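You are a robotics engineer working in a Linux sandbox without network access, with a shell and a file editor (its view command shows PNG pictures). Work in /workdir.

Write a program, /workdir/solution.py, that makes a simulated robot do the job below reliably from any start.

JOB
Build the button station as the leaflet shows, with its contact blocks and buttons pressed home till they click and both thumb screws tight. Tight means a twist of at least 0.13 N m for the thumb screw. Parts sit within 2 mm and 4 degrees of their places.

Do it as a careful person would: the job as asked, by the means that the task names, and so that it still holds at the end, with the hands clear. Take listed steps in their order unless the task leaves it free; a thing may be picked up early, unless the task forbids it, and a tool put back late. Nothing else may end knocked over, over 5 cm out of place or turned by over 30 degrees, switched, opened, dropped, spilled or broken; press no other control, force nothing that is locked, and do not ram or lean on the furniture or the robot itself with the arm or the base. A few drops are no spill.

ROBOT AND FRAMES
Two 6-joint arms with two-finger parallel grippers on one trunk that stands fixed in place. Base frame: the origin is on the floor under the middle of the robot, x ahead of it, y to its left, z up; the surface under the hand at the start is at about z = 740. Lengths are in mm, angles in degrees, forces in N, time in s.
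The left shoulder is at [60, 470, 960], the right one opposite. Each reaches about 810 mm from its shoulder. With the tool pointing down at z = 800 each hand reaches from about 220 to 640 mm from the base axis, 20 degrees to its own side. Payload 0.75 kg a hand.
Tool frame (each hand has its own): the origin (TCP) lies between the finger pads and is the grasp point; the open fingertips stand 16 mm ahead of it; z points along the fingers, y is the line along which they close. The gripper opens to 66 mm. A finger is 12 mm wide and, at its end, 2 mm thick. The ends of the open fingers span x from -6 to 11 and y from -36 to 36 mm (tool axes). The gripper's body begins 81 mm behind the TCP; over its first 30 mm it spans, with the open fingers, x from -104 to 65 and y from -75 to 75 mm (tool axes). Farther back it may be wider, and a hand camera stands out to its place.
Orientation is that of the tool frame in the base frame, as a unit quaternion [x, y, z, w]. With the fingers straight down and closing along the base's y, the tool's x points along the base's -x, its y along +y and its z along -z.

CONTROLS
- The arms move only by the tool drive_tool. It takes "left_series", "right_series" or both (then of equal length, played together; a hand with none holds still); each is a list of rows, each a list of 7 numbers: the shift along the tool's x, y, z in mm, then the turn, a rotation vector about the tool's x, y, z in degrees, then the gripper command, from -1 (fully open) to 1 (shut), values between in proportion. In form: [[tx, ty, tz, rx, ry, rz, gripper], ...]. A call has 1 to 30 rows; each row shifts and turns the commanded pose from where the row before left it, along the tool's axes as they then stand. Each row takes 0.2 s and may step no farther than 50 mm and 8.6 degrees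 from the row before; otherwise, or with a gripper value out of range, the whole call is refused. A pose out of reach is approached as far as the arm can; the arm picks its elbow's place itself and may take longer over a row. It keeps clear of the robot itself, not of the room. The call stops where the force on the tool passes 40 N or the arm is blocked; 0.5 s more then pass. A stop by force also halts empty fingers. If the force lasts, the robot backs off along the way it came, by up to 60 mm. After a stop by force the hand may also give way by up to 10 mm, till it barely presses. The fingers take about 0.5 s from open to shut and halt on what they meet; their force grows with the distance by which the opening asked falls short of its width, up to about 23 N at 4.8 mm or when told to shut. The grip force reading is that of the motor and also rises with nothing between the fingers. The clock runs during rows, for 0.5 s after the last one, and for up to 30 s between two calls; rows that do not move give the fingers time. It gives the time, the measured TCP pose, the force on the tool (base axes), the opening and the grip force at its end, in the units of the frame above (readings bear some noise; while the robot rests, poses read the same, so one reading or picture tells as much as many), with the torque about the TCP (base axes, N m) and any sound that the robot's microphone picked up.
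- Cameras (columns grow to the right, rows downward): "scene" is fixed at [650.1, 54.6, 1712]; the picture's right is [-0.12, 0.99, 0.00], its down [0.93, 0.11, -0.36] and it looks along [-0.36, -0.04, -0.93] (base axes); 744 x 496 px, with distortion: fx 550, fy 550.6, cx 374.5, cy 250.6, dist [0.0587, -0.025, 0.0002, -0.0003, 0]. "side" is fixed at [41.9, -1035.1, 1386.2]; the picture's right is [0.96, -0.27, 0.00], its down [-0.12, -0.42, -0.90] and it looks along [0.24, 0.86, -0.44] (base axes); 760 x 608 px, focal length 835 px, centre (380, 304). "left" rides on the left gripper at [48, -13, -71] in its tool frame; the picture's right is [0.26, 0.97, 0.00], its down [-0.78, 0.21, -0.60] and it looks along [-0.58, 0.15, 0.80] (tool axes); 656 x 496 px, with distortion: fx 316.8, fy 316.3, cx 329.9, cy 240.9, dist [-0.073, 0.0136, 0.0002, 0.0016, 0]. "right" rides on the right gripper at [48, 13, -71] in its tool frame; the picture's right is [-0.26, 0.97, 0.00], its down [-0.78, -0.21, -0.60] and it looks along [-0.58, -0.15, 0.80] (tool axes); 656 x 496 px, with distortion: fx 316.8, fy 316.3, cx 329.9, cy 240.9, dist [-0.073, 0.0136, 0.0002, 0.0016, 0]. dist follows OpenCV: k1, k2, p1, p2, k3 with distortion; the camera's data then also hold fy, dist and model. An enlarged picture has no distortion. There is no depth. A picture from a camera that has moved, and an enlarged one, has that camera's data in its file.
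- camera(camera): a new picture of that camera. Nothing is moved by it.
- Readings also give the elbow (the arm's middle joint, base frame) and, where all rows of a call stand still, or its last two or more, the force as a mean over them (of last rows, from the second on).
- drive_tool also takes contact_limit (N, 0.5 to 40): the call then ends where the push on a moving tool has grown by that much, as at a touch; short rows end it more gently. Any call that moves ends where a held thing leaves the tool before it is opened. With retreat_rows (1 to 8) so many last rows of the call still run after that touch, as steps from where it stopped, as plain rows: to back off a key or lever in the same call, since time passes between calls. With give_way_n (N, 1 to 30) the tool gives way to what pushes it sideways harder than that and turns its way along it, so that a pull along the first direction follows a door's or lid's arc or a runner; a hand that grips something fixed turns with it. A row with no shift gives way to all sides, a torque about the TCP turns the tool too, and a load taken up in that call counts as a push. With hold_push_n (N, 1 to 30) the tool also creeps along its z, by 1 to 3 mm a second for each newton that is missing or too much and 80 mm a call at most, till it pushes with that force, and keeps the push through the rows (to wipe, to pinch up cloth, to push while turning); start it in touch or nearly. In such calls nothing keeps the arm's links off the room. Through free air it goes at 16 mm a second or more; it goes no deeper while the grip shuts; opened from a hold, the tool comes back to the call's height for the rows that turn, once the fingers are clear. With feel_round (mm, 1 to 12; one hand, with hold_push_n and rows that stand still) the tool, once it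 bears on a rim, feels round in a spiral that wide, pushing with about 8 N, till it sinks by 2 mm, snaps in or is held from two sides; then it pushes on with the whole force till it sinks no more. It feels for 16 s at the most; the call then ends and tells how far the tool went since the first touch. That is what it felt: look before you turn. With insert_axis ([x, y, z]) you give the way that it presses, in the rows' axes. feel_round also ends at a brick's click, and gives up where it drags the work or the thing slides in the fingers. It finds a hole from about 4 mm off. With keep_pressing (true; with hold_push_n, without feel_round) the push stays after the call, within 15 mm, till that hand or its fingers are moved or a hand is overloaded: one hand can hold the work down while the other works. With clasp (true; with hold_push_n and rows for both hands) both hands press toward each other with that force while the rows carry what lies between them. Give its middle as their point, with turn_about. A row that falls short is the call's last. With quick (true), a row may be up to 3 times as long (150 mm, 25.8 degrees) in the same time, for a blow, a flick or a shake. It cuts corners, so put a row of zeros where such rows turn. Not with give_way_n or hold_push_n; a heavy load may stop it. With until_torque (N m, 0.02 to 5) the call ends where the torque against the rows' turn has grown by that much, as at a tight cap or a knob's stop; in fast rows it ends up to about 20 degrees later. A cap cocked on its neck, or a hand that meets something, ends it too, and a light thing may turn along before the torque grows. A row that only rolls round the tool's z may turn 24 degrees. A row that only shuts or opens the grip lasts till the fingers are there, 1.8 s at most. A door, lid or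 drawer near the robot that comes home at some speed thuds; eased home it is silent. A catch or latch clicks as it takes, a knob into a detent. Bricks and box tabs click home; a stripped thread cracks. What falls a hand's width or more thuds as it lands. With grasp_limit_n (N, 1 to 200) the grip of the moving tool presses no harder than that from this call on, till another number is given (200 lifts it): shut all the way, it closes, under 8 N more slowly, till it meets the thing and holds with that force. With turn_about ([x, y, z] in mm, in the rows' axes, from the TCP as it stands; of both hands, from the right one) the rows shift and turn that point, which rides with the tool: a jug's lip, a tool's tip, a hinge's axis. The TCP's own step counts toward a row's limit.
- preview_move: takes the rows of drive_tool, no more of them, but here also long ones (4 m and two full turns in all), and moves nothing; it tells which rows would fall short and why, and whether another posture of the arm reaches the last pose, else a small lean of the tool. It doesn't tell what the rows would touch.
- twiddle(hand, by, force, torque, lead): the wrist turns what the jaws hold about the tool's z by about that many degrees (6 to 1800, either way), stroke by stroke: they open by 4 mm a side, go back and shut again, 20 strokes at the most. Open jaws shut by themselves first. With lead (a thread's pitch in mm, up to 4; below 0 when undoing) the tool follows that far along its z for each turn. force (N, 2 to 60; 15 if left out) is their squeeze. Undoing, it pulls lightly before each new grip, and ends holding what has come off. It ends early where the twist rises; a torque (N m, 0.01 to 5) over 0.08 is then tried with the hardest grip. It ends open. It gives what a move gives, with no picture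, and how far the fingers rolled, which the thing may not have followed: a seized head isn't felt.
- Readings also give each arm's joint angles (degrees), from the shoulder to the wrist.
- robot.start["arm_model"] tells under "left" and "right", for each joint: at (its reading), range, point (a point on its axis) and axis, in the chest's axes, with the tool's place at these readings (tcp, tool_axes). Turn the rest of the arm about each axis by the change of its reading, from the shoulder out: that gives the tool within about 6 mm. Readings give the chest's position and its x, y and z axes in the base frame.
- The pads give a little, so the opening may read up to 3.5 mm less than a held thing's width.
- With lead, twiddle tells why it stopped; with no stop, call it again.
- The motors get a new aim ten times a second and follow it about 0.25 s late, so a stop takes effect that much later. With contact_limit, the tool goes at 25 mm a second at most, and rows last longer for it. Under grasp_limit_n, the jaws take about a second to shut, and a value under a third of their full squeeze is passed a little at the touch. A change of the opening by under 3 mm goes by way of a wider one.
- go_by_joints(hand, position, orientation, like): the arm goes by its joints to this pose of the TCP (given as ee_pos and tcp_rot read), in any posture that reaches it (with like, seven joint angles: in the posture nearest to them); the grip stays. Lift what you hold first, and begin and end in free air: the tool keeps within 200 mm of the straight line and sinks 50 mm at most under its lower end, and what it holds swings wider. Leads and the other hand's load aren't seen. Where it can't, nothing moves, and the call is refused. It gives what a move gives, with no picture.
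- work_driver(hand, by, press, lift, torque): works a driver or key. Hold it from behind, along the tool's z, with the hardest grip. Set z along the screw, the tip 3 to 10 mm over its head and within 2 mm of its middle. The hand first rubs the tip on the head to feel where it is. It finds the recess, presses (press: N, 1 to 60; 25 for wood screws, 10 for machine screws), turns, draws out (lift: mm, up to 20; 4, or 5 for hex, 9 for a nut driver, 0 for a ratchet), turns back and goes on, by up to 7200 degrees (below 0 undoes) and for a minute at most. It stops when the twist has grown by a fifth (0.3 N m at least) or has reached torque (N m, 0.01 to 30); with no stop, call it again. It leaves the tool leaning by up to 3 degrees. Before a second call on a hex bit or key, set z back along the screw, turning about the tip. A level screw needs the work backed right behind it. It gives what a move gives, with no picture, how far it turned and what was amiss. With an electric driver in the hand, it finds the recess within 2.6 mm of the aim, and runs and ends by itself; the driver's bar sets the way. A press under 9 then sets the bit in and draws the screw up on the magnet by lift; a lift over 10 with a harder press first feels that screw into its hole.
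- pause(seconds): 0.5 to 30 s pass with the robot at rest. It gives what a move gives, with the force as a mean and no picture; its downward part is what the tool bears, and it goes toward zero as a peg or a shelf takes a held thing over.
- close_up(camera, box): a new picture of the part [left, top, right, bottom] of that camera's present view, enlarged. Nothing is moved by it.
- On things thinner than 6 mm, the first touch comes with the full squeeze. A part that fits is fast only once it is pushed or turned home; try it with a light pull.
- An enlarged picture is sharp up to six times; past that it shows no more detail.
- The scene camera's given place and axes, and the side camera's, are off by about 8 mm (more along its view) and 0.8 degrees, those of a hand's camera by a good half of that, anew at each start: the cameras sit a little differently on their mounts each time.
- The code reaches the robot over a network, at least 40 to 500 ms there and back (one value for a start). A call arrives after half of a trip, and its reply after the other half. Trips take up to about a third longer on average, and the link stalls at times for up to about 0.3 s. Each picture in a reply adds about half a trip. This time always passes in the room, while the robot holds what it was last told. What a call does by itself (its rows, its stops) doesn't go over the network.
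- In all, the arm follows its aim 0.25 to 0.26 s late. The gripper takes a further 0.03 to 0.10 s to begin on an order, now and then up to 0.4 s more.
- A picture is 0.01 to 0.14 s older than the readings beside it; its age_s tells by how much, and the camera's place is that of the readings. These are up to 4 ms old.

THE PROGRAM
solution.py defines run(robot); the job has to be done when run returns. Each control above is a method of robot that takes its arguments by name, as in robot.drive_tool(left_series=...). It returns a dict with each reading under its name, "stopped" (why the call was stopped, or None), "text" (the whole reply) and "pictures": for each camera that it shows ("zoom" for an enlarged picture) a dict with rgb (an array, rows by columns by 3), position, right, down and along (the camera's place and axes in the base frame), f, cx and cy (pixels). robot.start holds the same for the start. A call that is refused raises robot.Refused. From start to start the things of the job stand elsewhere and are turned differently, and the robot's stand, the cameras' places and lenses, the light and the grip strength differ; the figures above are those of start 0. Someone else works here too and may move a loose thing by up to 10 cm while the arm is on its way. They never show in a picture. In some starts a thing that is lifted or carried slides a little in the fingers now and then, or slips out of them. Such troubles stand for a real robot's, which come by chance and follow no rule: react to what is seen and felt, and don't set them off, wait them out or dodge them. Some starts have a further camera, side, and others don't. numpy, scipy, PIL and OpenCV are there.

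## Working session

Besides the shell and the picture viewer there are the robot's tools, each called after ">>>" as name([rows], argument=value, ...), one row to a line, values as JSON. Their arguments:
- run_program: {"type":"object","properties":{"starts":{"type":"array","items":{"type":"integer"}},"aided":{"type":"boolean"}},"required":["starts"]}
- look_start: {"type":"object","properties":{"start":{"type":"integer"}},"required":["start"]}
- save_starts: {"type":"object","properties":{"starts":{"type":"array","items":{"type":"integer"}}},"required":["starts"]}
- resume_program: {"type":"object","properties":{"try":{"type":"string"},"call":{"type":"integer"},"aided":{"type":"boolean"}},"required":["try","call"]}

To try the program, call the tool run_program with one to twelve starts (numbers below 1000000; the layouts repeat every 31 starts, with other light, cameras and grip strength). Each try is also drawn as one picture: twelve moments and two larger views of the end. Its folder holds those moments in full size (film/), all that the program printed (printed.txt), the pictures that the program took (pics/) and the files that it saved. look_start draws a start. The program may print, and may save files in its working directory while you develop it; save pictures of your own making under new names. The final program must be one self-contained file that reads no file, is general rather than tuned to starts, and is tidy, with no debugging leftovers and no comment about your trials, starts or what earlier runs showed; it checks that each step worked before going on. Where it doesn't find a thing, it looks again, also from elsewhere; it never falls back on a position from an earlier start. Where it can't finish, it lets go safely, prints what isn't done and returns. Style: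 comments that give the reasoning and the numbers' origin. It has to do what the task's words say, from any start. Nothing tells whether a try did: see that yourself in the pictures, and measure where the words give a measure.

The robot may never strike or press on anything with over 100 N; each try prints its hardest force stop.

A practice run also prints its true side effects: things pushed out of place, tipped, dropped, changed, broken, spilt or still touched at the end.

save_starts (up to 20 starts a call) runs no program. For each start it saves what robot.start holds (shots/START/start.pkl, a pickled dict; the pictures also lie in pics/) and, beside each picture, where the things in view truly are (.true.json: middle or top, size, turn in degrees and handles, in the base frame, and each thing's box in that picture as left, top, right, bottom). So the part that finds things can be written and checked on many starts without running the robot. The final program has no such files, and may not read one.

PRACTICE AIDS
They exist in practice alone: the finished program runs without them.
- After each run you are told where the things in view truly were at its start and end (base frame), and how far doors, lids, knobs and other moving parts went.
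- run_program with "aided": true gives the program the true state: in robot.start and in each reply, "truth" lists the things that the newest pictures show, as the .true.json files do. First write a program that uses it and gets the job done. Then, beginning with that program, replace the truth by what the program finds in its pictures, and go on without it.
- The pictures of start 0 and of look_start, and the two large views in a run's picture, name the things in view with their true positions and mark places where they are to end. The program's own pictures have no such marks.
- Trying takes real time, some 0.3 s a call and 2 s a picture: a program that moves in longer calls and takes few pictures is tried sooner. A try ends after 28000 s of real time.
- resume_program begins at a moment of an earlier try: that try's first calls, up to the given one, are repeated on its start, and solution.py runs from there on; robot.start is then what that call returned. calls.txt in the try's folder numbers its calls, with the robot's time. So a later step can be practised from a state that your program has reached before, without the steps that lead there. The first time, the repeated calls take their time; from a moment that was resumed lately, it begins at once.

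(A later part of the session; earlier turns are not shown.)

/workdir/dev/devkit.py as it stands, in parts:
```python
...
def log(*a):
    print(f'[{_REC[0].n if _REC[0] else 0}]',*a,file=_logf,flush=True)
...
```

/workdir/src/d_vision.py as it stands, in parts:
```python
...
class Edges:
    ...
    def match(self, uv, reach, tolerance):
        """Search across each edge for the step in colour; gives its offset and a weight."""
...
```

```bash
cd /workdir; cat > /tmp/t4.py <<'E'
import sys,json,re,glob
for run in sorted(glob.glob('/workdir/runs/026_*')):
    L=[json.loads(l) for l in open(run+'/calls.jsonl')]
    for l in open(run+'/log.txt'):
        m=re.match(r'\[(\d+)\] entered (\w+ button)  e',l)
        if m and not(run.endswith('106') and int(m[1])>600):
            n=int(m[1]); out=[]
            for c in L[n-1:n+22]:
                h=[x for x in c['r'].get('text','').split('\n') if x.startswith('heard')]
                t=[(t['centre'][2],t['tilt'],t['foot_top_z']) for t in c['r'].get('truth',[]) if t['name']==m[2]]
                if h or t: out.append(f"{c['n']}:{h or ''}{t[0] if t else ''}")
            s=[k for k in L[n]['args']][0].split('_')[0]
            print(run[-8:],l.strip()[:90],L[n]['r'][s+'_force'],'\n    ',' '.join(out[:7]))
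E
python /tmp/t4.py; grep -h 'entered.*button heard' runs/026*/log.txt | wc -l; cat runs/026*/calls.jsonl | grep -o 'heard[^\\]*' | sort | uniq -c
```

```text
start100 [483] entered blue button  e [-0.1 -1.3 -0.4 -0.   0.5 -0.1] z 0.8 [-2.1, -1.4, 23.2] 
     482:(822.0, 4, [807.0, 838.0]) 484:(803.0, 2, [788.0, 818.0]) 488:(803.0, 2, [788.0, 818.0]) 492:['heard: snap'] 497:(801.0, 0, [787.0, 816.0]) 504:(801.0, 0, [787.0, 816.0])
start104 [528] entered blue button  e [ 0.1 -1.2 -0.7  0.3  0.4 -0. ] z 2.0 [-4.4, -4.5, 20.4] 
     527:(820.0, 6, [804.0, 836.0]) 529:(804.0, 2, [789.0, 819.0]) 533:(804.0, 2, [789.0, 819.0]) 537:['heard: snap']
start106 [556] entered blue button  e [ 0.9 -2.7  1.9  0.8 -2.1  0.3] z 0.8 [3.0, 6.7, 18.7] 
     555:(826.0, 6, [810.0, 842.0]) 557:(804.0, 2, [788.0, 819.0]) 561:(804.0, 2, [789.0, 819.0]) 569:(804.0, 2, [789.0, 819.0]) 576:(804.0, 2, [789.0, 819.0])
start108 [489] entered white button  e [ 0.8 -1.3 -0.8  1.2 -1.5  0.4] z -0.9 [0.9, 4.9, 17.8] 
     488:(828.0, 7, [812.0, 844.0]) 490:(803.0, 1, [788.0, 818.0]) 494:(804.0, 1, [789.0, 818.0]) 498:['heard: snap'] 505:(802.0, 2, [787.0, 817.0])
start110 [724] entered white button  e [ 0.5 -1.7 -1.5  1.  -1.   0.2] z 2.9 [0.2, 2.5, 19.5] 
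     723:(822.0, 6, [806.0, 838.0]) 725:(805.0, 3, [790.0, 821.0]) 729:(806.0, 3, [790.0, 821.0]) 733:['heard: snap'] 739:(802.0, 4, [786.0, 818.0])
start117 [519] entered green button  e [-0.1 -1.8  0.2 -0.1  0.5 -0.6] z 2.2 [-5.8, -7.8, 22.4] 
     518:(825.0, 5, [809.0, 842.0]) 520:(804.0, 1, [789.0, 819.0]) 524:(804.0, 1, [789.0, 819.0]) 528:['heard: snap'] 533:(801.0, 0, [787.0, 816.0]) 540:(801.0, 0, [787.0, 816.0])
_start97 [475] entered green button  e [-0.2 -1.4 -0.4 -0.3  0.5 -0.5] z 0.9 [-1.8, -4.8, 23.4] 
     474:(827.0, 5, [811.0, 843.0]) 476:(803.0, 1, [788.0, 818.0]) 480:(803.0, 1, [788.0, 818.0]) 484:['heard: snap'] 489:(801.0, 0, [787.0, 816.0]) 496:(801.0, 0, [787.0, 816.0])
_start97 [518] entered red button  e [ 0.3 -0.4 -0.6  0.1  0.1  0.2] z 3.4 [0.6, 3.0, 11.0] 
     517:(827.0, 6, [806.0, 847.0]) 519:(808.0, 1, [789.0, 827.0]) 523:(808.0, 1, [789.0, 827.0]) 527:['heard: snap'] 532:(805.0, 0, [787.0, 824.0]) 539:(805.0, 0, [787.0, 824.0])
_start98 [646] entered green button  e [ 2.2 -1.4 -1.7  1.6  0.3  0.2] z 12.7 [-9.4, -2.7, 22.4] 
     645:(823.0, 6, [807.0, 839.0]) 647:(815.0, 1, [800.0, 830.0]) 653:(834.0, 6, [818.0, 850.0]) 655:(827.0, 5, [811.0, 843.0]) 657:(824.0, 5, [808.0, 841.0]) 659:(826.0, 6, [810.0, 842.0]) 661:(825.0, 6, [809.0, 841.0])
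39
      1 heard: pop", "clock": 389.7, "left_ee_pos": [260.9, 555.5, 1083.2], "left_tcp_rot": [-0.149, 0.989, -0.001, 0.02], "left_force": [1.2, 0.6, -0.1], "left_torque": [0.04, -0.04, 0.03], "left_finger_gap": 44.9, "left_grip_force": 0.1, "left_joint angles": [-23.7, -27.8, 0.0, 112.2, 0.8, 93.5, -6.5], "left_elbow": [-19.4, 434.4, 1250.4], "right_ee_pos": [398.5, -62.0, 773.1], "right_tcp_rot": [-0.042, 0.998, -0.026, -0.036], "right_force": [-0.6, -1.9, 6.2], "right_torque": [0.08, -0.07, -0.05], "right_finger_gap": 17.3, "right_grip_force": 32.1, "right_joint angles": [49.9, 52.4, 0.0, 61.9, 1.2, 70.7, 44.7], "right_elbow": [235.5, -261.0, 1093.4], "right joints allow a turn about the tool's z of": [130.0, -220.0], "chest position": [-0.2, 0.1, 960.1], "chest axes": [[1.0, 0.0, 0.0001], [0.0, 1.0, 0.0001], [-0.0001, -0.0001, 1.0]], "heard": "pop"}, "pics": []}
      1 heard: snap", "clock": 1000.7, "left_ee_pos": [260.1, 552.4, 1084.5], "left_tcp_rot": [-0.18, 0.983, 0.002, 0.027], "left_force": [0.3, 1.4, -0.7], "left_torque": [0.03, -0.03, -0.01], "left_finger_gap": 43.6, "left_grip_force": 0.1, "left_joint angles": [-22.8, -28.8, 0.0, 112.7, 0.4, 93.1, -2.0], "left_elbow": [-26.0, 434.5, 1251.8], "right_ee_pos": [397.9, -60.6, 815.5], "right_tcp_rot": [-0.061, 0.998, -0.024, 0.012], "right_force": [-4.7, -5.3, 20.3], "right_torque": [-0.14, -0.03, 0.07], "right_finger_gap": 27.1, "right_grip_force": 32.2, "right_joint angles": [51.5, 45.7, 0.0, 66.1, -3.0, 69.3, 45.6], "right_elbow": [223.2, -271.1, 1125.8], "right joints allow a turn about the tool's z of": [130.0, -220.0], "chest position": [-0.4, -0.1, 959.9], "chest axes": [[1.0, 0.0, 0.0003], [0.0, 1.0, 0.0], [-0.0003, 0.0, 1.0]], "heard": "snap"}, "pics": []}
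      1 heard: snap", "clock": 1011.1, "left_ee_pos": [259.9, 556.1, 1083.0], "left_tcp_rot": [-0.168, 0.985, 0.0, 0.03], "left_force": [-0.1, -0.7, 0.2], "left_torque": [-0.02, -0.01, -0.02], "left_finger_gap": 30.1, "left_grip_force": 0.1, "left_joint angles": [-24.1, -28.8, 0.0, 112.9, 0.8, 92.6, -4.6], "left_elbow": [-22.8, 433.7, 1253.7], "right_ee_pos": [396.8, -39.0, 828.8], "right_tcp_rot": [-0.369, 0.929, 0.004, 0.014], "right_force": [3.9, 4.1, 20.7], "right_torque": [-0.33, 0.06, 0.02], "right_finger_gap": 33.7, "right_grip_force": 32.7, "right_joint angles": [52.2, 46.0, 0.0, 62.8, -0.5, 69.6, 9.0], "right_elbow": [216.0, -266.9, 1124.5], "right joints allow a turn about the tool's z of": [160.0, -180.0], "chest position": [-0.1, 0.2, 960.0], "chest axes": [[1.0, 0.0, 0.0003], [0.0, 1.0, 0.0], [-0.0003, 0.0, 1.0]], "heard": "snap"}, "pics": []}
      1 heard: snap", "clock": 1014.4, "left_ee_pos": [249.1, 557.8, 1086.4], "left_tcp_rot": [-0.195, 0.981, 0.01, -0.005], "left_force": [-1.0, 0.0, -0.4], "left_torque": [-0.04, 0.05, 0.04], "left_finger_gap": 39.2, "left_grip_force": 0.1, "left_joint angles": [-23.8, -28.1, 0.0, 111.7, -1.2, 96.7, -1.5], "left_elbow": [-21.2, 433.3, 1252.3], "right_ee_pos": [344.2, 42.7, 822.0], "right_tcp_rot": [0.705, 0.707, 0.024, -0.051], "right_force": [-2.0, -2.3, 19.4], "right_torque": [0.04, 0.24, 0.02], "right_finger_gap": 27.0, "right_grip_force": 32.3, "right_joint angles": [59.3, 54.5, 0.0, 48.1, 5.2, 73.4, 147.9], "right_elbow": [201.7, -231.0, 1084.9], "right joints allow a turn about the tool's z of": [20.0, -320.0], "chest position": [-0.1, -0.2, 960.0], "chest axes": [[1.0, 0.0, 0.0003], [0.0, 1.0, 0.0001], [-0.0003, -0.0001, 1.0]], "heard": "snap"}, "pics": []}
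      1 heard: snap", "clock": 1025.8, "left_ee_pos": [261.3, 561.8, 1089.0], "left_tcp_rot": [-0.161, 0.987, 0.006, 0.018], "left_force": [-0.3, 0.1, -0.3], "left_torque": [0.03, -0.02, -0.01], "left_finger_gap": 44.7, "left_grip_force": 0.0, "left_joint angles": [-24.5, -27.3, 0.0, 110.6, 0.0, 94.4, -6.0], "left_elbow": [-18.9, 434.6, 1253.3], "right_ee_pos": [397.5, -141.5, 818.3], "right_tcp_rot": [-0.41, 0.912, -0.029, 0.009], "right_force": [-6.6, -4.0, 20.2], "right_torque": [-0.05, 0.29, -0.09], "right_finger_gap": 27.0, "right_grip_force": 31.6, "right_joint angles": [45.7, 33.9, 0.0, 87.8, -4.0, 58.6, -0.7], "right_elbow": [212.4, -314.0, 1175.9], "right joints allow a turn about the tool's z of": [170.0, -170.0], "chest position": [-0.4, 0.1, 960.1], "chest axes": [[1.0, 0.0, 0.0004], [0.0, 1.0, 0.0], [-0.0004, 0.0, 1.0]], "heard": "snap"}, "pics": []}
      1 heard: snap", "clock": 1028.4, "left_ee_pos": [263.6, 566.3, 1085.8], "left_tcp_rot": [-0.146, 0.988, 0.038, 0.022], "left_force": [0.8, 0.1, -0.5], "left_torque": [-0.05, -0.05, 0.01], "left_finger_gap": 43.3, "left_grip_force": 0.0, "left_joint angles": [-22.1, -27.5, 0.0, 111.5, -3.6, 92.5, -5.7], "left_elbow": [-20.2, 440.7, 1251.9], "right_ee_pos": [400.1, -39.8, 822.6], "right_tcp_rot": [-0.392, 0.92, -0.012, 0.004], "right_force": [-2.6, -3.2, 20.1], "right_torque": [-0.14, 0.15, -0.03], "right_finger_gap": 34.5, "right_grip_force": 23.6, "right_joint angles": [52.2, 48.3, 0.0, 59.6, -1.4, 72.3, 6.4], "right_elbow": [221.8, -258.9, 1116.2], "right joints allow a turn about the tool's z of": [160.0, -180.0], "chest position": [-0.2, 0.1, 959.9], "chest axes": [[1.0, 0.0, 0.0003], [0.0, 1.0, 0.0], [-0.0003, 0.0, 1.0]], "heard": "snap"}, "pics": []}
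      1 heard: snap", "clock": 1033.6, "left_ee_pos": [259.7, 552.2, 1084.7], "left_tcp_rot": [-0.18, 0.983, 0.002, 0.027], "left_force": [-0.4, 0.6, -0.3], "left_torque": [-0.01, 0.01, 0.05], "left_finger_gap": 43.6, "left_grip_force": 0.1, "left_joint angles": [-22.8, -28.9, 0.0, 112.7, 0.4, 93.2, -2.0], "left_elbow": [-25.0, 432.5, 1251.0], "right_ee_pos": [403.5, -140.0, 823.1], "right_tcp_rot": [-0.43, 0.882, -0.091, -0.172], "right_force": [-5.3, -3.3, 26.3], "right_torque": [-0.12, 0.58, -0.08], "right_finger_gap": 34.2, "right_grip_force": 33.0, "right_joint angles": [45.3, 50.1, 0.0, 59.2, -3.3, 92.9, -6.3], "right_elbow": [246.7, -276.4, 1106.3], "right joints allow a turn about the tool's z of": [180.0, -170.0], "chest position": [-0.6, -0.1, 959.9], "chest axes": [[1.0, 0.0, 0.0005], [0.0, 1.0, 0.0], [-0.0005, 0.0, 1.0]], "heard": "snap"}, "pics": []}
      1 heard: snap", "clock": 1046.4, "left_ee_pos": [444.7, 92.8, 819.2], "left_tcp_rot": [-0.387, 0.922, -0.006, 0.0], "left_force": [-2.1, 3.5, 19.0], "left_torque": [-0.02, 0.01, -0.06], "left_finger_gap": 27.3, "left_grip_force": 33.0, "left_joint angles": [44.3, 45.8, 0.0, 65.2, 0.3, 68.4, 89.7], "left_elbow": [243.2, 287.3, 1129.4], "right_ee_pos": [253.6, -556.4, 1073.6], "right_tcp_rot": [0.181, 0.983, -0.006, 0.001], "right_force": [0.5, 0.4, -0.4], "right_torque": [0.0, 0.0, -0.01], "right_finger_gap": 30.1, "right_grip_force": 0.0, "right_joint angles": [-23.4, -28.0, 0.0, 114.0, -0.7, 93.7, -2.6], "right_elbow": [-21.8, -432.5, 1253.6], "left joints allow a turn about the tool's z of": [260.0, -80.0], "chest position": [-0.2, -0.0, 960.2], "chest axes": [[1.0, 0.0, 0.0003], [0.0, 1.0, 0.0], [-0.0003, 0.0, 1.0]], "heard": "snap"}, "pics": []}
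      1 heard: snap", "clock": 1051.5, "left_ee_pos": [261.3, 561.8, 1089.1], "left_tcp_rot": [-0.161, 0.987, 0.006, 0.019], "left_force": [0.7, -0.3, 0.1], "left_torque": [0.05, 0.02, 0.01], "left_finger_gap": 44.7, "left_grip_force": 0.0, "left_joint angles": [-24.5, -27.3, 0.0, 110.6, 0.0, 94.4, -6.0], "left_elbow": [-18.9, 434.6, 1253.3], "right_ee_pos": [395.3, -185.8, 824.3], "right_tcp_rot": [-0.411, 0.911, -0.026, 0.015], "right_force": [3.0, 3.5, 17.8], "right_torque": [0.05, 0.27, -0.09], "right_finger_gap": 34.3, "right_grip_force": 31.9, "right_joint angles": [41.8, 27.7, 0.0, 97.7, -4.2, 53.9, -4.4], "right_elbow": [206.6, -341.5, 1199.8], "right joints allow a turn about the tool's z of": [180.0, -170.0], "chest position": [-0.3, 0.2, 960.1], "chest axes": [[1.0, 0.0, 0.0002], [0.0, 1.0, -0.0002], [-0.0002, 0.0002, 1.0]], "heard": "snap"}, "pics": []}
      1 heard: snap", "clock": 1059.7, "left_ee_pos": [254.0, 567.0, 1082.9], "left_tcp_rot": [-0.141, 0.989, 0.037, 0.012], "left_force": [1.1, 1.0, 0.0], "left_torque": [0.05, -0.02, 0.02], "left_finger_gap": 39.2, "left_grip_force": 0.1, "left_joint angles": [-23.1, -28.5, 0.0, 112.7, -3.7, 93.3, -7.2], "left_elbow": [-23.6, 434.8, 1251.6], "right_ee_pos": [395.1, -108.6, 817.3], "right_tcp_rot": [-0.403, 0.915, 0.003, 0.015], "right_force": [2.2, -0.4, 18.0], "right_torque": [-0.27, 0.01, 0.02], "right_finger_gap": 27.2, "right_grip_force": 33.4, "right_joint angles": [47.3, 36.5, 0.0, 83.2, -0.4, 58.6, -0.2], "right_elbow": [212.9, -304.7, 1166.7], "right joints allow a turn about the tool's z of": [170.0, -170.0], "chest position": [0.0, 0.2, 959.9], "chest axes": [[1.0, 0.0, 0.0002], [0.0, 1.0, -0.0001], [-0.0002, 0.0001, 1.0]], "heard": "snap"}, "pics": []}
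      1 heard: snap", "clock": 1062.8, "left_ee_pos": [259.8, 552.2, 1084.8], "left_tcp_rot": [-0.18, 0.983, 0.003, 0.028], "left_force": [0.7, 0.9, 0.6], "left_torque": [0.0, -0.02, -0.01], "left_finger_gap": 43.6, "left_grip_force": 0.0, "left_joint angles": [-22.8, -29.0, 0.0, 112.7, 0.4, 93.2, -2.0], "left_elbow": [-25.0, 432.5, 1251.0], "right_ee_pos": [397.9, -16.6, 815.4], "right_tcp_rot": [0.749, -0.662, 0.032, 0.013], "right_force": [-8.9, -10.8, 21.5], "right_torque": [0.12, 0.07, -0.04], "right_finger_gap": 27.0, "right_grip_force": 33.0, "right_joint angles": [54.5, 55.0, 0.0, 48.3, -3.5, 78.7, -41.8], "right_elbow": [219.9, -240.8, 1084.0], "right joints allow a turn about the tool's z of": [210.0, -130.0], "chest position": [-0.5, -0.2, 959.9], "chest axes": [[1.0, 0.0, 0.0004], [0.0, 1.0, 0.0001], [-0.0004, -0.0001, 1.0]], "heard": "snap"}, "pics": []}
      1 heard: snap", "clock": 1072.3, "left_ee_pos": [446.5, 47.5, 826.0], "left_tcp_rot": [-0.502, 0.864, -0.02, -0.014], "left_force": [-1.2, -0.8, 11.4], "left_torque": [0.0, 0.2, 0.02], "left_finger_gap": 27.3, "left_grip_force": 33.0, "left_joint angles": [46.8, 52.4, 0.0, 51.2, 2.3, 74.5, 106.5], "left_elbow": [248.2, 270.9, 1095.8], "right_ee_pos": [253.2, -556.6, 1073.8], "right_tcp_rot": [0.181, 0.983, -0.007, 0.001], "right_force": [-1.0, -0.5, -0.7], "right_torque": [0.02, 0.02, -0.05], "right_finger_gap": 30.1, "right_grip_force": 0.1, "right_joint angles": [-23.4, -28.1, 0.0, 114.1, -0.7, 93.7, -2.6], "right_elbow": [-21.8, -432.5, 1253.6], "left joints allow a turn about the tool's z of": [280.0, -60.0], "chest position": [-0.1, -0.1, 960.2], "chest axes": [[1.0, 0.0, 0.0002], [0.0, 1.0, 0.0001], [-0.0002, -0.0001, 1.0]], "heard": "snap"}, "pics": []}
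      1 heard: snap", "clock": 1076.8, "left_ee_pos": [259.9, 556.1, 1083.0], "left_tcp_rot": [-0.168, 0.985, 0.0, 0.03], "left_force": [0.4, -0.8, -0.4], "left_torque": [-0.01, 0.02, 0.0], "left_finger_gap": 30.1, "left_grip_force": 0.0, "left_joint angles": [-24.1, -28.8, 0.0, 112.9, 0.8, 92.6, -4.6], "left_elbow": [-22.8, 433.7, 1253.7], "right_ee_pos": [393.5, -3.2, 818.1], "right_tcp_rot": [0.708, 0.706, 0.022, -0.007], "right_force": [0.5, 3.9, 17.1], "right_torque": [0.1, 0.25, -0.06], "right_finger_gap": 27.0, "right_grip_force": 32.9, "right_joint angles": [54.3, 52.6, 0.0, 52.3, 0.5, 72.4, 144.2], "right_elbow": [222.9, -246.9, 1095.5], "right joints allow a turn about the tool's z of": [30.0, -320.0], "chest position": [-0.1, 0.2, 960.0], "chest axes": [[1.0, 0.0, 0.0003], [0.0, 1.0, 0.0], [-0.0003, 0.0, 1.0]], "heard": "snap"}, "pics": []}
      1 heard: snap", "clock": 1085.7, "left_ee_pos": [261.3, 561.8, 1089.1], "left_tcp_rot": [-0.161, 0.987, 0.006, 0.019], "left_force": [0.0, 0.4, -0.7], "left_torque": [0.0, 0.01, 0.01], "left_finger_gap": 44.7, "left_grip_force": 0.1, "left_joint angles": [-24.5, -27.3, 0.0, 110.6, 0.0, 94.4, -6.0], "left_elbow": [-18.9, 434.6, 1253.3], "right_ee_pos": [397.2, -58.3, 815.7], "right_tcp_rot": [-0.4, 0.916, -0.02, 0.013], "right_force": [0.1, -0.5, 17.3], "right_torque": [-0.19, -0.21, -0.01], "right_finger_gap": 27.3, "right_grip_force": 32.0, "right_joint angles": [51.7, 45.0, 0.0, 67.4, -2.9, 67.5, 5.6], "right_elbow": [216.7, -268.8, 1131.1], "right joints allow a turn about the tool's z of": [170.0, -180.0], "chest position": [-0.3, 0.2, 960.1], "chest axes": [[1.0, 0.0, 0.0002], [0.0, 1.0, -0.0001], [-0.0002, 0.0001, 1.0]], "heard": "snap"}, "pics": []}
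      1 heard: snap", "clock": 1093.7, "left_ee_pos": [262.8, 566.7, 1086.3], "left_tcp_rot": [-0.146, 0.988, 0.038, 0.022], "left_force": [0.7, 0.4, -0.1], "left_torque": [0.0, 0.01, 0.0], "left_finger_gap": 43.3, "left_grip_force": 0.0, "left_joint angles": [-22.2, -27.7, 0.0, 111.6, -3.7, 92.5, -5.7], "left_elbow": [-19.2, 437.2, 1251.5], "right_ee_pos": [393.3, 34.3, 815.8], "right_tcp_rot": [0.779, 0.623, 0.062, -0.024], "right_force": [1.5, 5.2, 19.8], "right_torque": [0.08, 0.36, -0.05], "right_finger_gap": 27.4, "right_grip_force": 23.1, "right_joint angles": [56.4, 56.9, 0.0, 44.8, 0.5, 70.7, 158.9], "right_elbow": [217.7, -234.4, 1072.8], "right joints allow a turn about the tool's z of": [10.0, -330.0], "chest position": [-0.2, 0.1, 959.9], "chest axes": [[1.0, 0.0, 0.0003], [0.0, 1.0, 0.0], [-0.0003, 0.0, 1.0]], "heard": "snap"}, "pics": []}
< truncated lines 35-99 >
....9, 826.7], "right_tcp_rot": [-0.363, 0.931, 0.022, 0.008], "right_force": [1.2, -0.3, 19.6], "right_torque": [-0.21, 0.08, 0.03], "right_finger_gap": 34.3, "right_grip_force": 30.9, "right_joint angles": [52.4, 32.2, 0.0, 89.1, 2.0, 56.6, 8.7], "right_elbow": [185.4, -300.3, 1181.9], "right joints allow a turn about the tool's z of": [160.0, -180.0], "chest position": [-0.2, 0.1, 959.9], "chest axes": [[1.0, 0.0, 0.0002], [0.0, 1.0, -0.0001], [-0.0002, 0.0001, 1.0]], "heard": "snap"}, "pics": []}
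      1 heard: snap", "clock": 853.6, "left_ee_pos": [250.0, 557.6, 1085.6], "left_tcp_rot": [-0.19, 0.982, 0.007, -0.002], "left_force": [0.1, 0.3, -0.7], "left_torque": [-0.01, 0.04, 0.03], "left_finger_gap": 30.0, "left_grip_force": 0.0, "left_joint angles": [-24.0, -28.1, 0.0, 111.8, -0.8, 96.4, -2.2], "left_elbow": [-21.4, 434.2, 1254.9], "right_ee_pos": [340.8, 118.9, 836.7], "right_tcp_rot": [0.78, 0.605, 0.12, -0.108], "right_force": [4.5, 10.1, 20.2], "right_torque": [0.09, -0.09, -0.03], "right_finger_gap": 0.1, "right_grip_force": 24.5, "right_joint angles": [62.9, 61.6, 0.0, 33.0, 5.7, 67.5, 166.1], "right_elbow": [191.7, -206.2, 1049.5], "right joints allow a turn about the tool's z of": [10.0, -340.0], "chest position": [-0.0, -0.0, 960.0], "chest axes": [[1.0, 0.0, 0.0002], [0.0, 1.0, -0.0001], [-0.0002, 0.0001, 1.0]], "heard": "snap"}, "pics": []}
      1 heard: snap", "clock": 855.4, "left_ee_pos": [253.3, 557.9, 1086.9], "left_tcp_rot": [-0.184, 0.983, 0.008, 0.003], "left_force": [0.0, 0.0, 1.3], "left_torque": [-0.02, -0.05, 0.02], "left_finger_gap": 43.5, "left_grip_force": 0.0, "left_joint angles": [-23.7, -27.9, 0.0, 111.5, -0.8, 95.9, -2.6], "left_elbow": [-20.4, 436.5, 1250.9], "right_ee_pos": [401.0, -136.9, 838.4], "right_tcp_rot": [-0.411, 0.911, -0.034, 0.01], "right_force": [-1.2, -2.4, 26.0], "right_torque": [-0.15, 0.21, -0.03], "right_finger_gap": 0.3, "right_grip_force": 25.6, "right_joint angles": [46.0, 33.0, 0.0, 85.2, -4.6, 62.3, -0.4], "right_elbow": [207.2, -319.1, 1179.9], "right joints allow a turn about the tool's z of": [170.0, -170.0], "chest position": [-0.2, 0.3, 959.9], "chest axes": [[1.0, 0.0, 0.0004], [0.0, 1.0, -0.0001], [-0.0004, 0.0001, 1.0]], "heard": "snap"}, "pics": []}
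      1 heard: snap", "clock": 876.2, "left_ee_pos": [248.4, 552.6, 1082.7], "left_tcp_rot": [-0.163, 0.986, -0.01, -0.001], "left_force": [-0.3, -0.9, -0.4], "left_torque": [-0.01, -0.01, 0.0], "left_finger_gap": 43.3, "left_grip_force": 0.0, "left_joint angles": [-24.7, -28.6, 0.0, 112.8, 1.0, 96.3, -5.8], "left_elbow": [-20.7, 434.0, 1253.1], "right_ee_pos": [344.0, -47.1, 817.5], "right_tcp_rot": [-0.491, 0.871, 0.017, 0.007], "right_force": [-0.1, 2.9, 18.1], "right_torque": [-0.16, 0.16, -0.02], "right_finger_gap": 27.2, "right_grip_force": 30.5, "right_joint angles": [55.6, 39.5, 0.0, 77.6, 1.6, 61.4, -4.1], "right_elbow": [191.6, -274.3, 1155.0], "right joints allow a turn about the tool's z of": [180.0, -170.0], "chest position": [-0.2, 0.2, 959.9], "chest axes": [[1.0, 0.0, 0.0002], [0.0, 1.0, -0.0001], [-0.0002, 0.0001, 1.0]], "heard": "snap"}, "pics": []}
      1 heard: snap", "clock": 881.9, "left_ee_pos": [255.2, 564.6, 1084.8], "left_tcp_rot": [-0.136, 0.99, 0.028, 0.012], "left_force": [0.0, 0.9, 0.1], "left_torque": [0.02, 0.01, 0.01], "left_finger_gap": 43.4, "left_grip_force": 0.0, "left_joint angles": [-23.4, -28.2, 0.0, 112.1, -2.8, 93.9, -8.0], "left_elbow": [-20.4, 435.0, 1251.7], "right_ee_pos": [395.2, -9.7, 817.3], "right_tcp_rot": [0.713, 0.7, -0.003, 0.044], "right_force": [-1.2, 0.9, 18.9], "right_torque": [0.01, 0.23, 0.01], "right_finger_gap": 27.4, "right_grip_force": 27.2, "right_joint angles": [55.7, 55.4, 0.0, 47.2, -5.0, 78.7, 147.6], "right_elbow": [217.7, -238.2, 1082.4], "right joints allow a turn about the tool's z of": [20.0, -320.0], "chest position": [-0.4, -0.2, 960.0], "chest axes": [[1.0, 0.0, 0.0004], [0.0, 1.0, 0.0001], [-0.0004, -0.0001, 1.0]], "heard": "snap"}, "pics": []}
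      1 heard: snap", "clock": 882.9, "left_ee_pos": [253.3, 557.9, 1086.9], "left_tcp_rot": [-0.184, 0.983, 0.008, 0.003], "left_force": [0.6, 0.4, 0.5], "left_torque": [-0.03, -0.02, -0.02], "left_finger_gap": 43.5, "left_grip_force": 0.1, "left_joint angles": [-23.7, -27.9, 0.0, 111.5, -0.8, 95.9, -2.6], "left_elbow": [-20.4, 436.5, 1250.9], "right_ee_pos": [396.5, -94.8, 815.2], "right_tcp_rot": [-0.533, 0.846, -0.024, 0.009], "right_force": [-3.4, -1.6, 18.4], "right_torque": [0.05, -0.02, -0.13], "right_finger_gap": 27.4, "right_grip_force": 33.1, "right_joint angles": [49.3, 39.7, 0.0, 77.8, -3.3, 62.5, -13.7], "right_elbow": [213.7, -288.8, 1150.0], "right joints allow a turn about the tool's z of": [190.0, -160.0], "chest position": [-0.2, 0.4, 959.9], "chest axes": [[1.0, 0.0, 0.0003], [0.0, 1.0, -0.0001], [-0.0003, 0.0001, 1.0]], "heard": "snap"}, "pics": []}
      1 heard: snap", "clock": 889.1, "left_ee_pos": [260.5, 546.4, 1084.9], "left_tcp_rot": [-0.112, 0.992, -0.041, 0.041], "left_force": [0.3, -0.5, -0.5], "left_torque": [0.01, 0.0, 0.01], "left_finger_gap": 43.4, "left_grip_force": 0.0, "left_joint angles": [-26.4, -29.2, 0.0, 113.0, 6.0, 93.4, -13.0], "left_elbow": [-24.4, 426.1, 1251.1], "right_ee_pos": [393.3, 74.3, 819.0], "right_tcp_rot": [0.789, 0.598, 0.101, -0.098], "right_force": [-1.9, 0.8, 17.9], "right_torque": [0.37, 0.07, -0.05], "right_finger_gap": 27.2, "right_grip_force": 32.3, "right_joint angles": [56.4, 60.5, 0.0, 38.2, 7.4, 66.6, 160.0], "right_elbow": [224.0, -229.4, 1055.4], "right joints allow a turn about the tool's z of": [10.0, -330.0], "chest position": [0.0, 0.1, 960.0], "chest axes": [[1.0, 0.0, 0.0002], [0.0, 1.0, -0.0001], [-0.0002, 0.0001, 1.0]], "heard": "snap"}, "pics": []}
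      1 heard: snap", "clock": 897.0, "left_ee_pos": [349.0, 93.4, 816.8], "left_tcp_rot": [-0.396, 0.917, 0.033, 0.041], "left_force": [-3.6, 6.4, 21.4], "left_torque": [0.14, 0.14, 0.01], "left_finger_gap": 27.2, "left_grip_force": 33.0, "left_joint angles": [54.7, 36.1, 0.0, 84.2, -6.0, 62.5, 104.3], "left_elbow": [189.6, 287.3, 1164.2], "right_ee_pos": [262.2, -548.9, 1092.8], "right_tcp_rot": [0.164, 0.986, 0.02, 0.028], "right_force": [1.0, 0.3, 0.8], "right_torque": [0.01, -0.07, 0.02], "right_finger_gap": 65.6, "right_grip_force": 0.0, "right_joint angles": [-24.1, -28.2, 0.0, 110.7, 3.0, 95.0, -5.0], "right_elbow": [-20.1, -433.1, 1253.1], "left joints allow a turn about the tool's z of": [280.0, -70.0], "chest position": [-0.1, -0.0, 960.0], "chest axes": [[1.0, 0.0, 0.0004], [0.0, 1.0, -0.0001], [-0.0004, 0.0001, 1.0]], "heard": "snap"}, "pics": []}
      1 heard: snap", "clock": 903.9, "left_ee_pos": [248.3, 552.6, 1082.8], "left_tcp_rot": [-0.163, 0.987, -0.009, 0.0], "left_force": [0.4, -0.4, -0.1], "left_torque": [0.0, 0.02, -0.01], "left_finger_gap": 43.3, "left_grip_force": 0.1, "left_joint angles": [-24.7, -28.6, 0.0, 112.8, 1.0, 96.3, -5.8], "left_elbow": [-20.7, 434.0, 1253.1], "right_ee_pos": [342.0, 33.0, 822.1], "right_tcp_rot": [0.713, 0.701, 0.012, -0.015], "right_force": [-2.0, 0.7, 18.8], "right_torque": [0.04, 0.09, -0.06], "right_finger_gap": 26.9, "right_grip_force": 30.6, "right_joint angles": [60.2, 54.0, 0.0, 48.7, 1.4, 75.4, 150.7], "right_elbow": [197.4, -230.6, 1091.3], "right joints allow a turn about the tool's z of": [20.0, -320.0], "chest position": [-0.2, 0.1, 959.9], "chest axes": [[1.0, 0.0, 0.0003], [0.0, 1.0, 0.0], [-0.0003, 0.0, 1.0]], "heard": "snap"}, "pics": []}
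      1 heard: snap", "clock": 915.5, "left_ee_pos": [255.1, 564.6, 1084.9], "left_tcp_rot": [-0.135, 0.99, 0.028, 0.013], "left_force": [0.8, -0.4, 0.3], "left_torque": [-0.04, -0.01, 0.0], "left_finger_gap": 43.4, "left_grip_force": 0.1, "left_joint angles": [-23.4, -28.2, 0.0, 112.1, -2.8, 93.9, -8.1], "left_elbow": [-23.3, 433.7, 1252.8], "right_ee_pos": [394.0, 37.8, 819.0], "right_tcp_rot": [-0.493, 0.866, 0.008, 0.081], "right_force": [2.1, 6.9, 16.1], "right_torque": [0.07, 0.2, -0.03], "right_finger_gap": 27.0, "right_grip_force": 27.0, "right_joint angles": [57.8, 56.8, 0.0, 44.4, -3.7, 70.3, -0.6], "right_elbow": [210.5, -228.0, 1073.8], "right joints allow a turn about the tool's z of": [170.0, -170.0], "chest position": [-0.3, 0.0, 960.0], "chest axes": [[1.0, 0.0, 0.0002], [0.0, 1.0, -0.0001], [-0.0002, 0.0001, 1.0]], "heard": "snap"}, "pics": []}
      1 heard: snap", "clock": 916.5, "left_ee_pos": [252.4, 565.8, 1086.1], "left_tcp_rot": [-0.14, 0.989, 0.035, 0.018], "left_force": [-0.3, -0.4, 0.2], "left_torque": [0.03, 0.01, 0.0], "left_finger_gap": 30.1, "left_grip_force": 0.0, "left_joint angles": [-23.4, -29.1, 0.0, 112.6, -3.3, 93.5, -7.6], "left_elbow": [-24.2, 431.5, 1251.3], "right_ee_pos": [398.4, -152.4, 819.0], "right_tcp_rot": [-0.024, 0.999, 0.013, 0.019], "right_force": [-1.5, -0.7, 19.8], "right_torque": [-0.09, 0.24, 0.07], "right_finger_gap": 27.1, "right_grip_force": 32.5, "right_joint angles": [43.3, 31.1, 0.0, 92.8, -0.4, 53.5, 40.8], "right_elbow": [207.1, -328.2, 1184.2], "right joints allow a turn about the tool's z of": [130.0, -210.0], "chest position": [-0.1, 0.1, 959.9], "chest axes": [[1.0, 0.0, 0.0003], [0.0, 1.0, 0.0], [-0.0003, 0.0, 1.0]], "heard": "snap"}, "pics": []}
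      1 heard: snap", "clock": 921.0, "left_ee_pos": [260.5, 546.4, 1084.9], "left_tcp_rot": [-0.112, 0.992, -0.041, 0.041], "left_force": [-0.8, -0.1, 0.2], "left_torque": [0.03, -0.01, 0.03], "left_finger_gap": 43.4, "left_grip_force": 0.1, "left_joint angles": [-26.4, -29.2, 0.0, 113.0, 6.0, 93.4, -13.0], "left_elbow": [-24.4, 426.1, 1251.1], "right_ee_pos": [392.7, -7.3, 819.5], "right_tcp_rot": [0.796, 0.604, -0.006, -0.031], "right_force": [-2.2, -0.6, 17.4], "right_torque": [0.17, -0.18, -0.01], "right_finger_gap": 27.3, "right_grip_force": 31.9, "right_joint angles": [53.0, 53.8, 0.0, 49.8, 3.7, 76.2, 157.7], "right_elbow": [228.4, -249.5, 1087.1], "right joints allow a turn about the tool's z of": [10.0, -330.0], "chest position": [-0.2, -0.0, 960.0], "chest axes": [[1.0, 0.0, 0.0003], [0.0, 1.0, 0.0], [-0.0003, 0.0, 1.0]], "heard": "snap"}, "pics": []}
      1 heard: snap", "clock": 948.1, "left_ee_pos": [256.7, 549.4, 1085.9], "left_tcp_rot": [-0.185, 0.982, -0.017, 0.018], "left_force": [0.3, 1.1, 0.2], "left_torque": [0.0, 0.02, 0.01], "left_finger_gap": 38.8, "left_grip_force": 0.0, "left_joint angles": [-24.2, -28.7, 0.0, 112.3, 2.4, 94.9, -2.7], "left_elbow": [-23.2, 432.6, 1251.0], "right_ee_pos": [395.0, -40.0, 821.7], "right_tcp_rot": [0.787, -0.614, 0.052, 0.037], "right_force": [-0.6, -2.4, 21.6], "right_torque": [-0.38, -0.04, 0.04], "right_finger_gap": 34.1, "right_grip_force": 33.4, "right_joint angles": [54.2, 51.4, 0.0, 54.3, -6.0, 78.9, -48.4], "right_elbow": [218.1, -250.4, 1099.6], "right joints allow a turn about the tool's z of": [220.0, -120.0], "chest position": [-0.2, -0.1, 959.9], "chest axes": [[1.0, 0.0, 0.0004], [0.0, 1.0, 0.0001], [-0.0004, -0.0001, 1.0]], "heard": "snap"}, "pics": []}
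      1 heard: snap", "clock": 948.4, "left_ee_pos": [252.4, 565.9, 1086.1], "left_tcp_rot": [-0.14, 0.989, 0.035, 0.018], "left_force": [1.1, -0.3, -0.3], "left_torque": [0.01, 0.01, 0.02], "left_finger_gap": 30.1, "left_grip_force": 0.0, "left_joint angles": [-23.4, -29.1, 0.0, 112.6, -3.3, 93.5, -7.6], "left_elbow": [-24.2, 431.5, 1251.3], "right_ee_pos": [395.3, -193.0, 818.9], "right_tcp_rot": [-0.407, 0.91, 0.021, 0.079], "right_force": [1.7, 2.9, 19.4], "right_torque": [0.08, 0.16, -0.04], "right_finger_gap": 27.3, "right_grip_force": 33.3, "right_joint angles": [39.6, 23.5, 0.0, 107.1, -0.2, 40.0, -8.5], "right_elbow": [192.8, -359.1, 1212.6], "right joints allow a turn about the tool's z of": [180.0, -160.0], "chest position": [0.0, 0.3, 959.9], "chest axes": [[1.0, 0.0, 0.0002], [0.0, 1.0, -0.0002], [-0.0002, 0.0002, 1.0]], "heard": "snap"}, "pics": []}
      1 heard: snap", "clock": 949.4, "left_ee_pos": [255.1, 564.6, 1085.0], "left_tcp_rot": [-0.135, 0.99, 0.028, 0.013], "left_force": [0.4, 0.5, 0.0], "left_torque": [0.05, -0.01, 0.0], "left_finger_gap": 43.4, "left_grip_force": 0.0, "left_joint angles": [-23.4, -28.2, 0.0, 112.1, -2.8, 93.9, -8.1], "left_elbow": [-22.6, 432.8, 1253.7], "right_ee_pos": [401.3, -88.8, 822.0], "right_tcp_rot": [-0.359, 0.922, -0.09, -0.116], "right_force": [-4.3, -6.9, 20.6], "right_torque": [-0.3, 0.03, 0.02], "right_finger_gap": 34.3, "right_grip_force": 27.0, "right_joint angles": [49.2, 54.1, 0.0, 50.2, -2.8, 92.3, 6.9], "right_elbow": [243.2, -259.4, 1090.1], "right joints allow a turn about the tool's z of": [160.0, -180.0], "chest position": [-0.4, -0.1, 960.0], "chest axes": [[1.0, 0.0, 0.0003], [0.0, 1.0, 0.0], [-0.0003, 0.0, 1.0]], "heard": "snap"}, "pics": []}
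      1 heard: snap", "clock": 967.7, "left_ee_pos": [260.4, 562.0, 1087.1], "left_tcp_rot": [-0.184, 0.983, -0.007, 0.019], "left_force": [-0.7, -0.6, -0.9], "left_torque": [0.0, 0.0, 0.0], "left_finger_gap": 43.3, "left_grip_force": 0.0, "left_joint angles": [-25.9, -27.2, 0.0, 110.9, 1.4, 94.5, -4.6], "left_elbow": [-13.3, 432.3, 1253.7], "right_ee_pos": [439.6, 3.0, 823.0], "right_tcp_rot": [0.792, 0.606, 0.062, -0.034], "right_force": [2.1, 4.0, 17.8], "right_torque": [0.25, 0.09, -0.03], "right_finger_gap": 34.2, "right_grip_force": 33.4, "right_joint angles": [50.5, 57.0, 0.0, 43.2, 2.3, 72.0, 155.1], "right_elbow": [239.8, -251.5, 1073.6], "right joints allow a turn about the tool's z of": [20.0, -330.0], "chest position": [-0.1, 0.1, 960.2], "chest axes": [[1.0, 0.0, 0.0002], [0.0, 1.0, -0.0001], [-0.0002, 0.0001, 1.0]], "heard": "snap"}, "pics": []}
      1 heard: snap", "clock": 998.1, "left_ee_pos": [261.4, 561.8, 1088.9], "left_tcp_rot": [-0.161, 0.987, 0.006, 0.018], "left_force": [-0.7, 0.3, -0.9], "left_torque": [0.01, 0.02, -0.01], "left_finger_gap": 44.7, "left_grip_force": 0.0, "left_joint angles": [-24.5, -27.2, 0.0, 110.6, 0.0, 94.4, -6.0], "left_elbow": [-18.9, 434.6, 1253.3], "right_ee_pos": [397.9, -104.1, 830.7], "right_tcp_rot": [-0.028, 0.999, -0.021, 0.024], "right_force": [0.8, 1.5, 25.1], "right_torque": [-0.09, 0.2, -0.02], "right_finger_gap": 0.2, "right_grip_force": 23.9, "right_joint angles": [48.7, 37.2, 0.0, 79.1, -4.1, 63.6, 47.3], "right_elbow": [214.8, -300.4, 1163.8], "right joints allow a turn about the tool's z of": [120.0, -220.0], "chest position": [-0.4, 0.2, 960.1], "chest axes": [[1.0, 0.0, 0.0003], [0.0, 1.0, -0.0001], [-0.0003, 0.0001, 1.0]], "heard": "snap"}, "pics": []}
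```

```bash
cd /workdir; wc -l src/*.py dev/*.py; ls runs | tail -30
```

```text
   133 src/a_geom.py
   104 src/b_mesh.py
   134 src/c_kit.py
   230 src/d_vision.py
   170 src/e_world.py
   234 src/f_find.py
   303 src/g_plan.py
   263 src/h_arm.py
   567 src/i_job.py
    22 dev/ba1.py
    25 dev/ba2.py
     8 dev/ba3.py
     9 dev/ba4.py
    36 dev/ba5.py
     9 dev/ba6.py
     1 dev/base.py
    17 dev/det1.py
    20 dev/det2.py
    28 dev/det3.py
    56 dev/devkit.py
    16 dev/e1.py
    34 dev/e2.py
    64 dev/e3.py
    22 dev/e4.py
    15 dev/e5.py
     6 dev/ed.py
    33 dev/fg1.py
     8 dev/fg2.py
    39 dev/fg3.py
    14 dev/fg4.py
     4 dev/full.py
     1 dev/ih.py
    10 dev/jt.py
    44 dev/k.py
    22 dev/kin0.py
    27 dev/kk.py
    17 dev/leaf.py
    13 dev/lf1.py
    21 dev/lf2.py
     7 dev/lf3.py
   107 dev/lib.py
    33 dev/m0.py
    15 dev/mont.py
    16 dev/off.py
     6 dev/pc.py
    65 dev/pd1.py
    42 dev/pl1.py
    13 dev/pl2.py
    20 dev/pl3.py
    22 dev/pv1.py
    16 dev/pv2.py
    20 dev/recorder.py
     5 dev/res.py
    19 dev/sheet.py
    12 dev/stat.py
    14 dev/t1.py
     7 dev/tr.py
    33 dev/tr1.py
    17 dev/tr2.py
     6 dev/x1.py
    36 dev/x2.py
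    19 dev/x3.py
    17 dev/x4.py
    47 dev/x5.py
    11 dev/x6.py
    66 dev/x7.py
  3470 total
010_start0
010_start3
011_start0
012_start0
013_start0
014_start0
015_start3
016_start3
017_start3
018_start3
020_start3
021_start3
022_start3
023_start3
024_start3
025_start63
025_start65
025_start74
026_start100
026_start101
026_start104
026_start106
026_start108
026_start110
026_start117
026_start119
026_start121
026_start93
026_start97
026_start98
```

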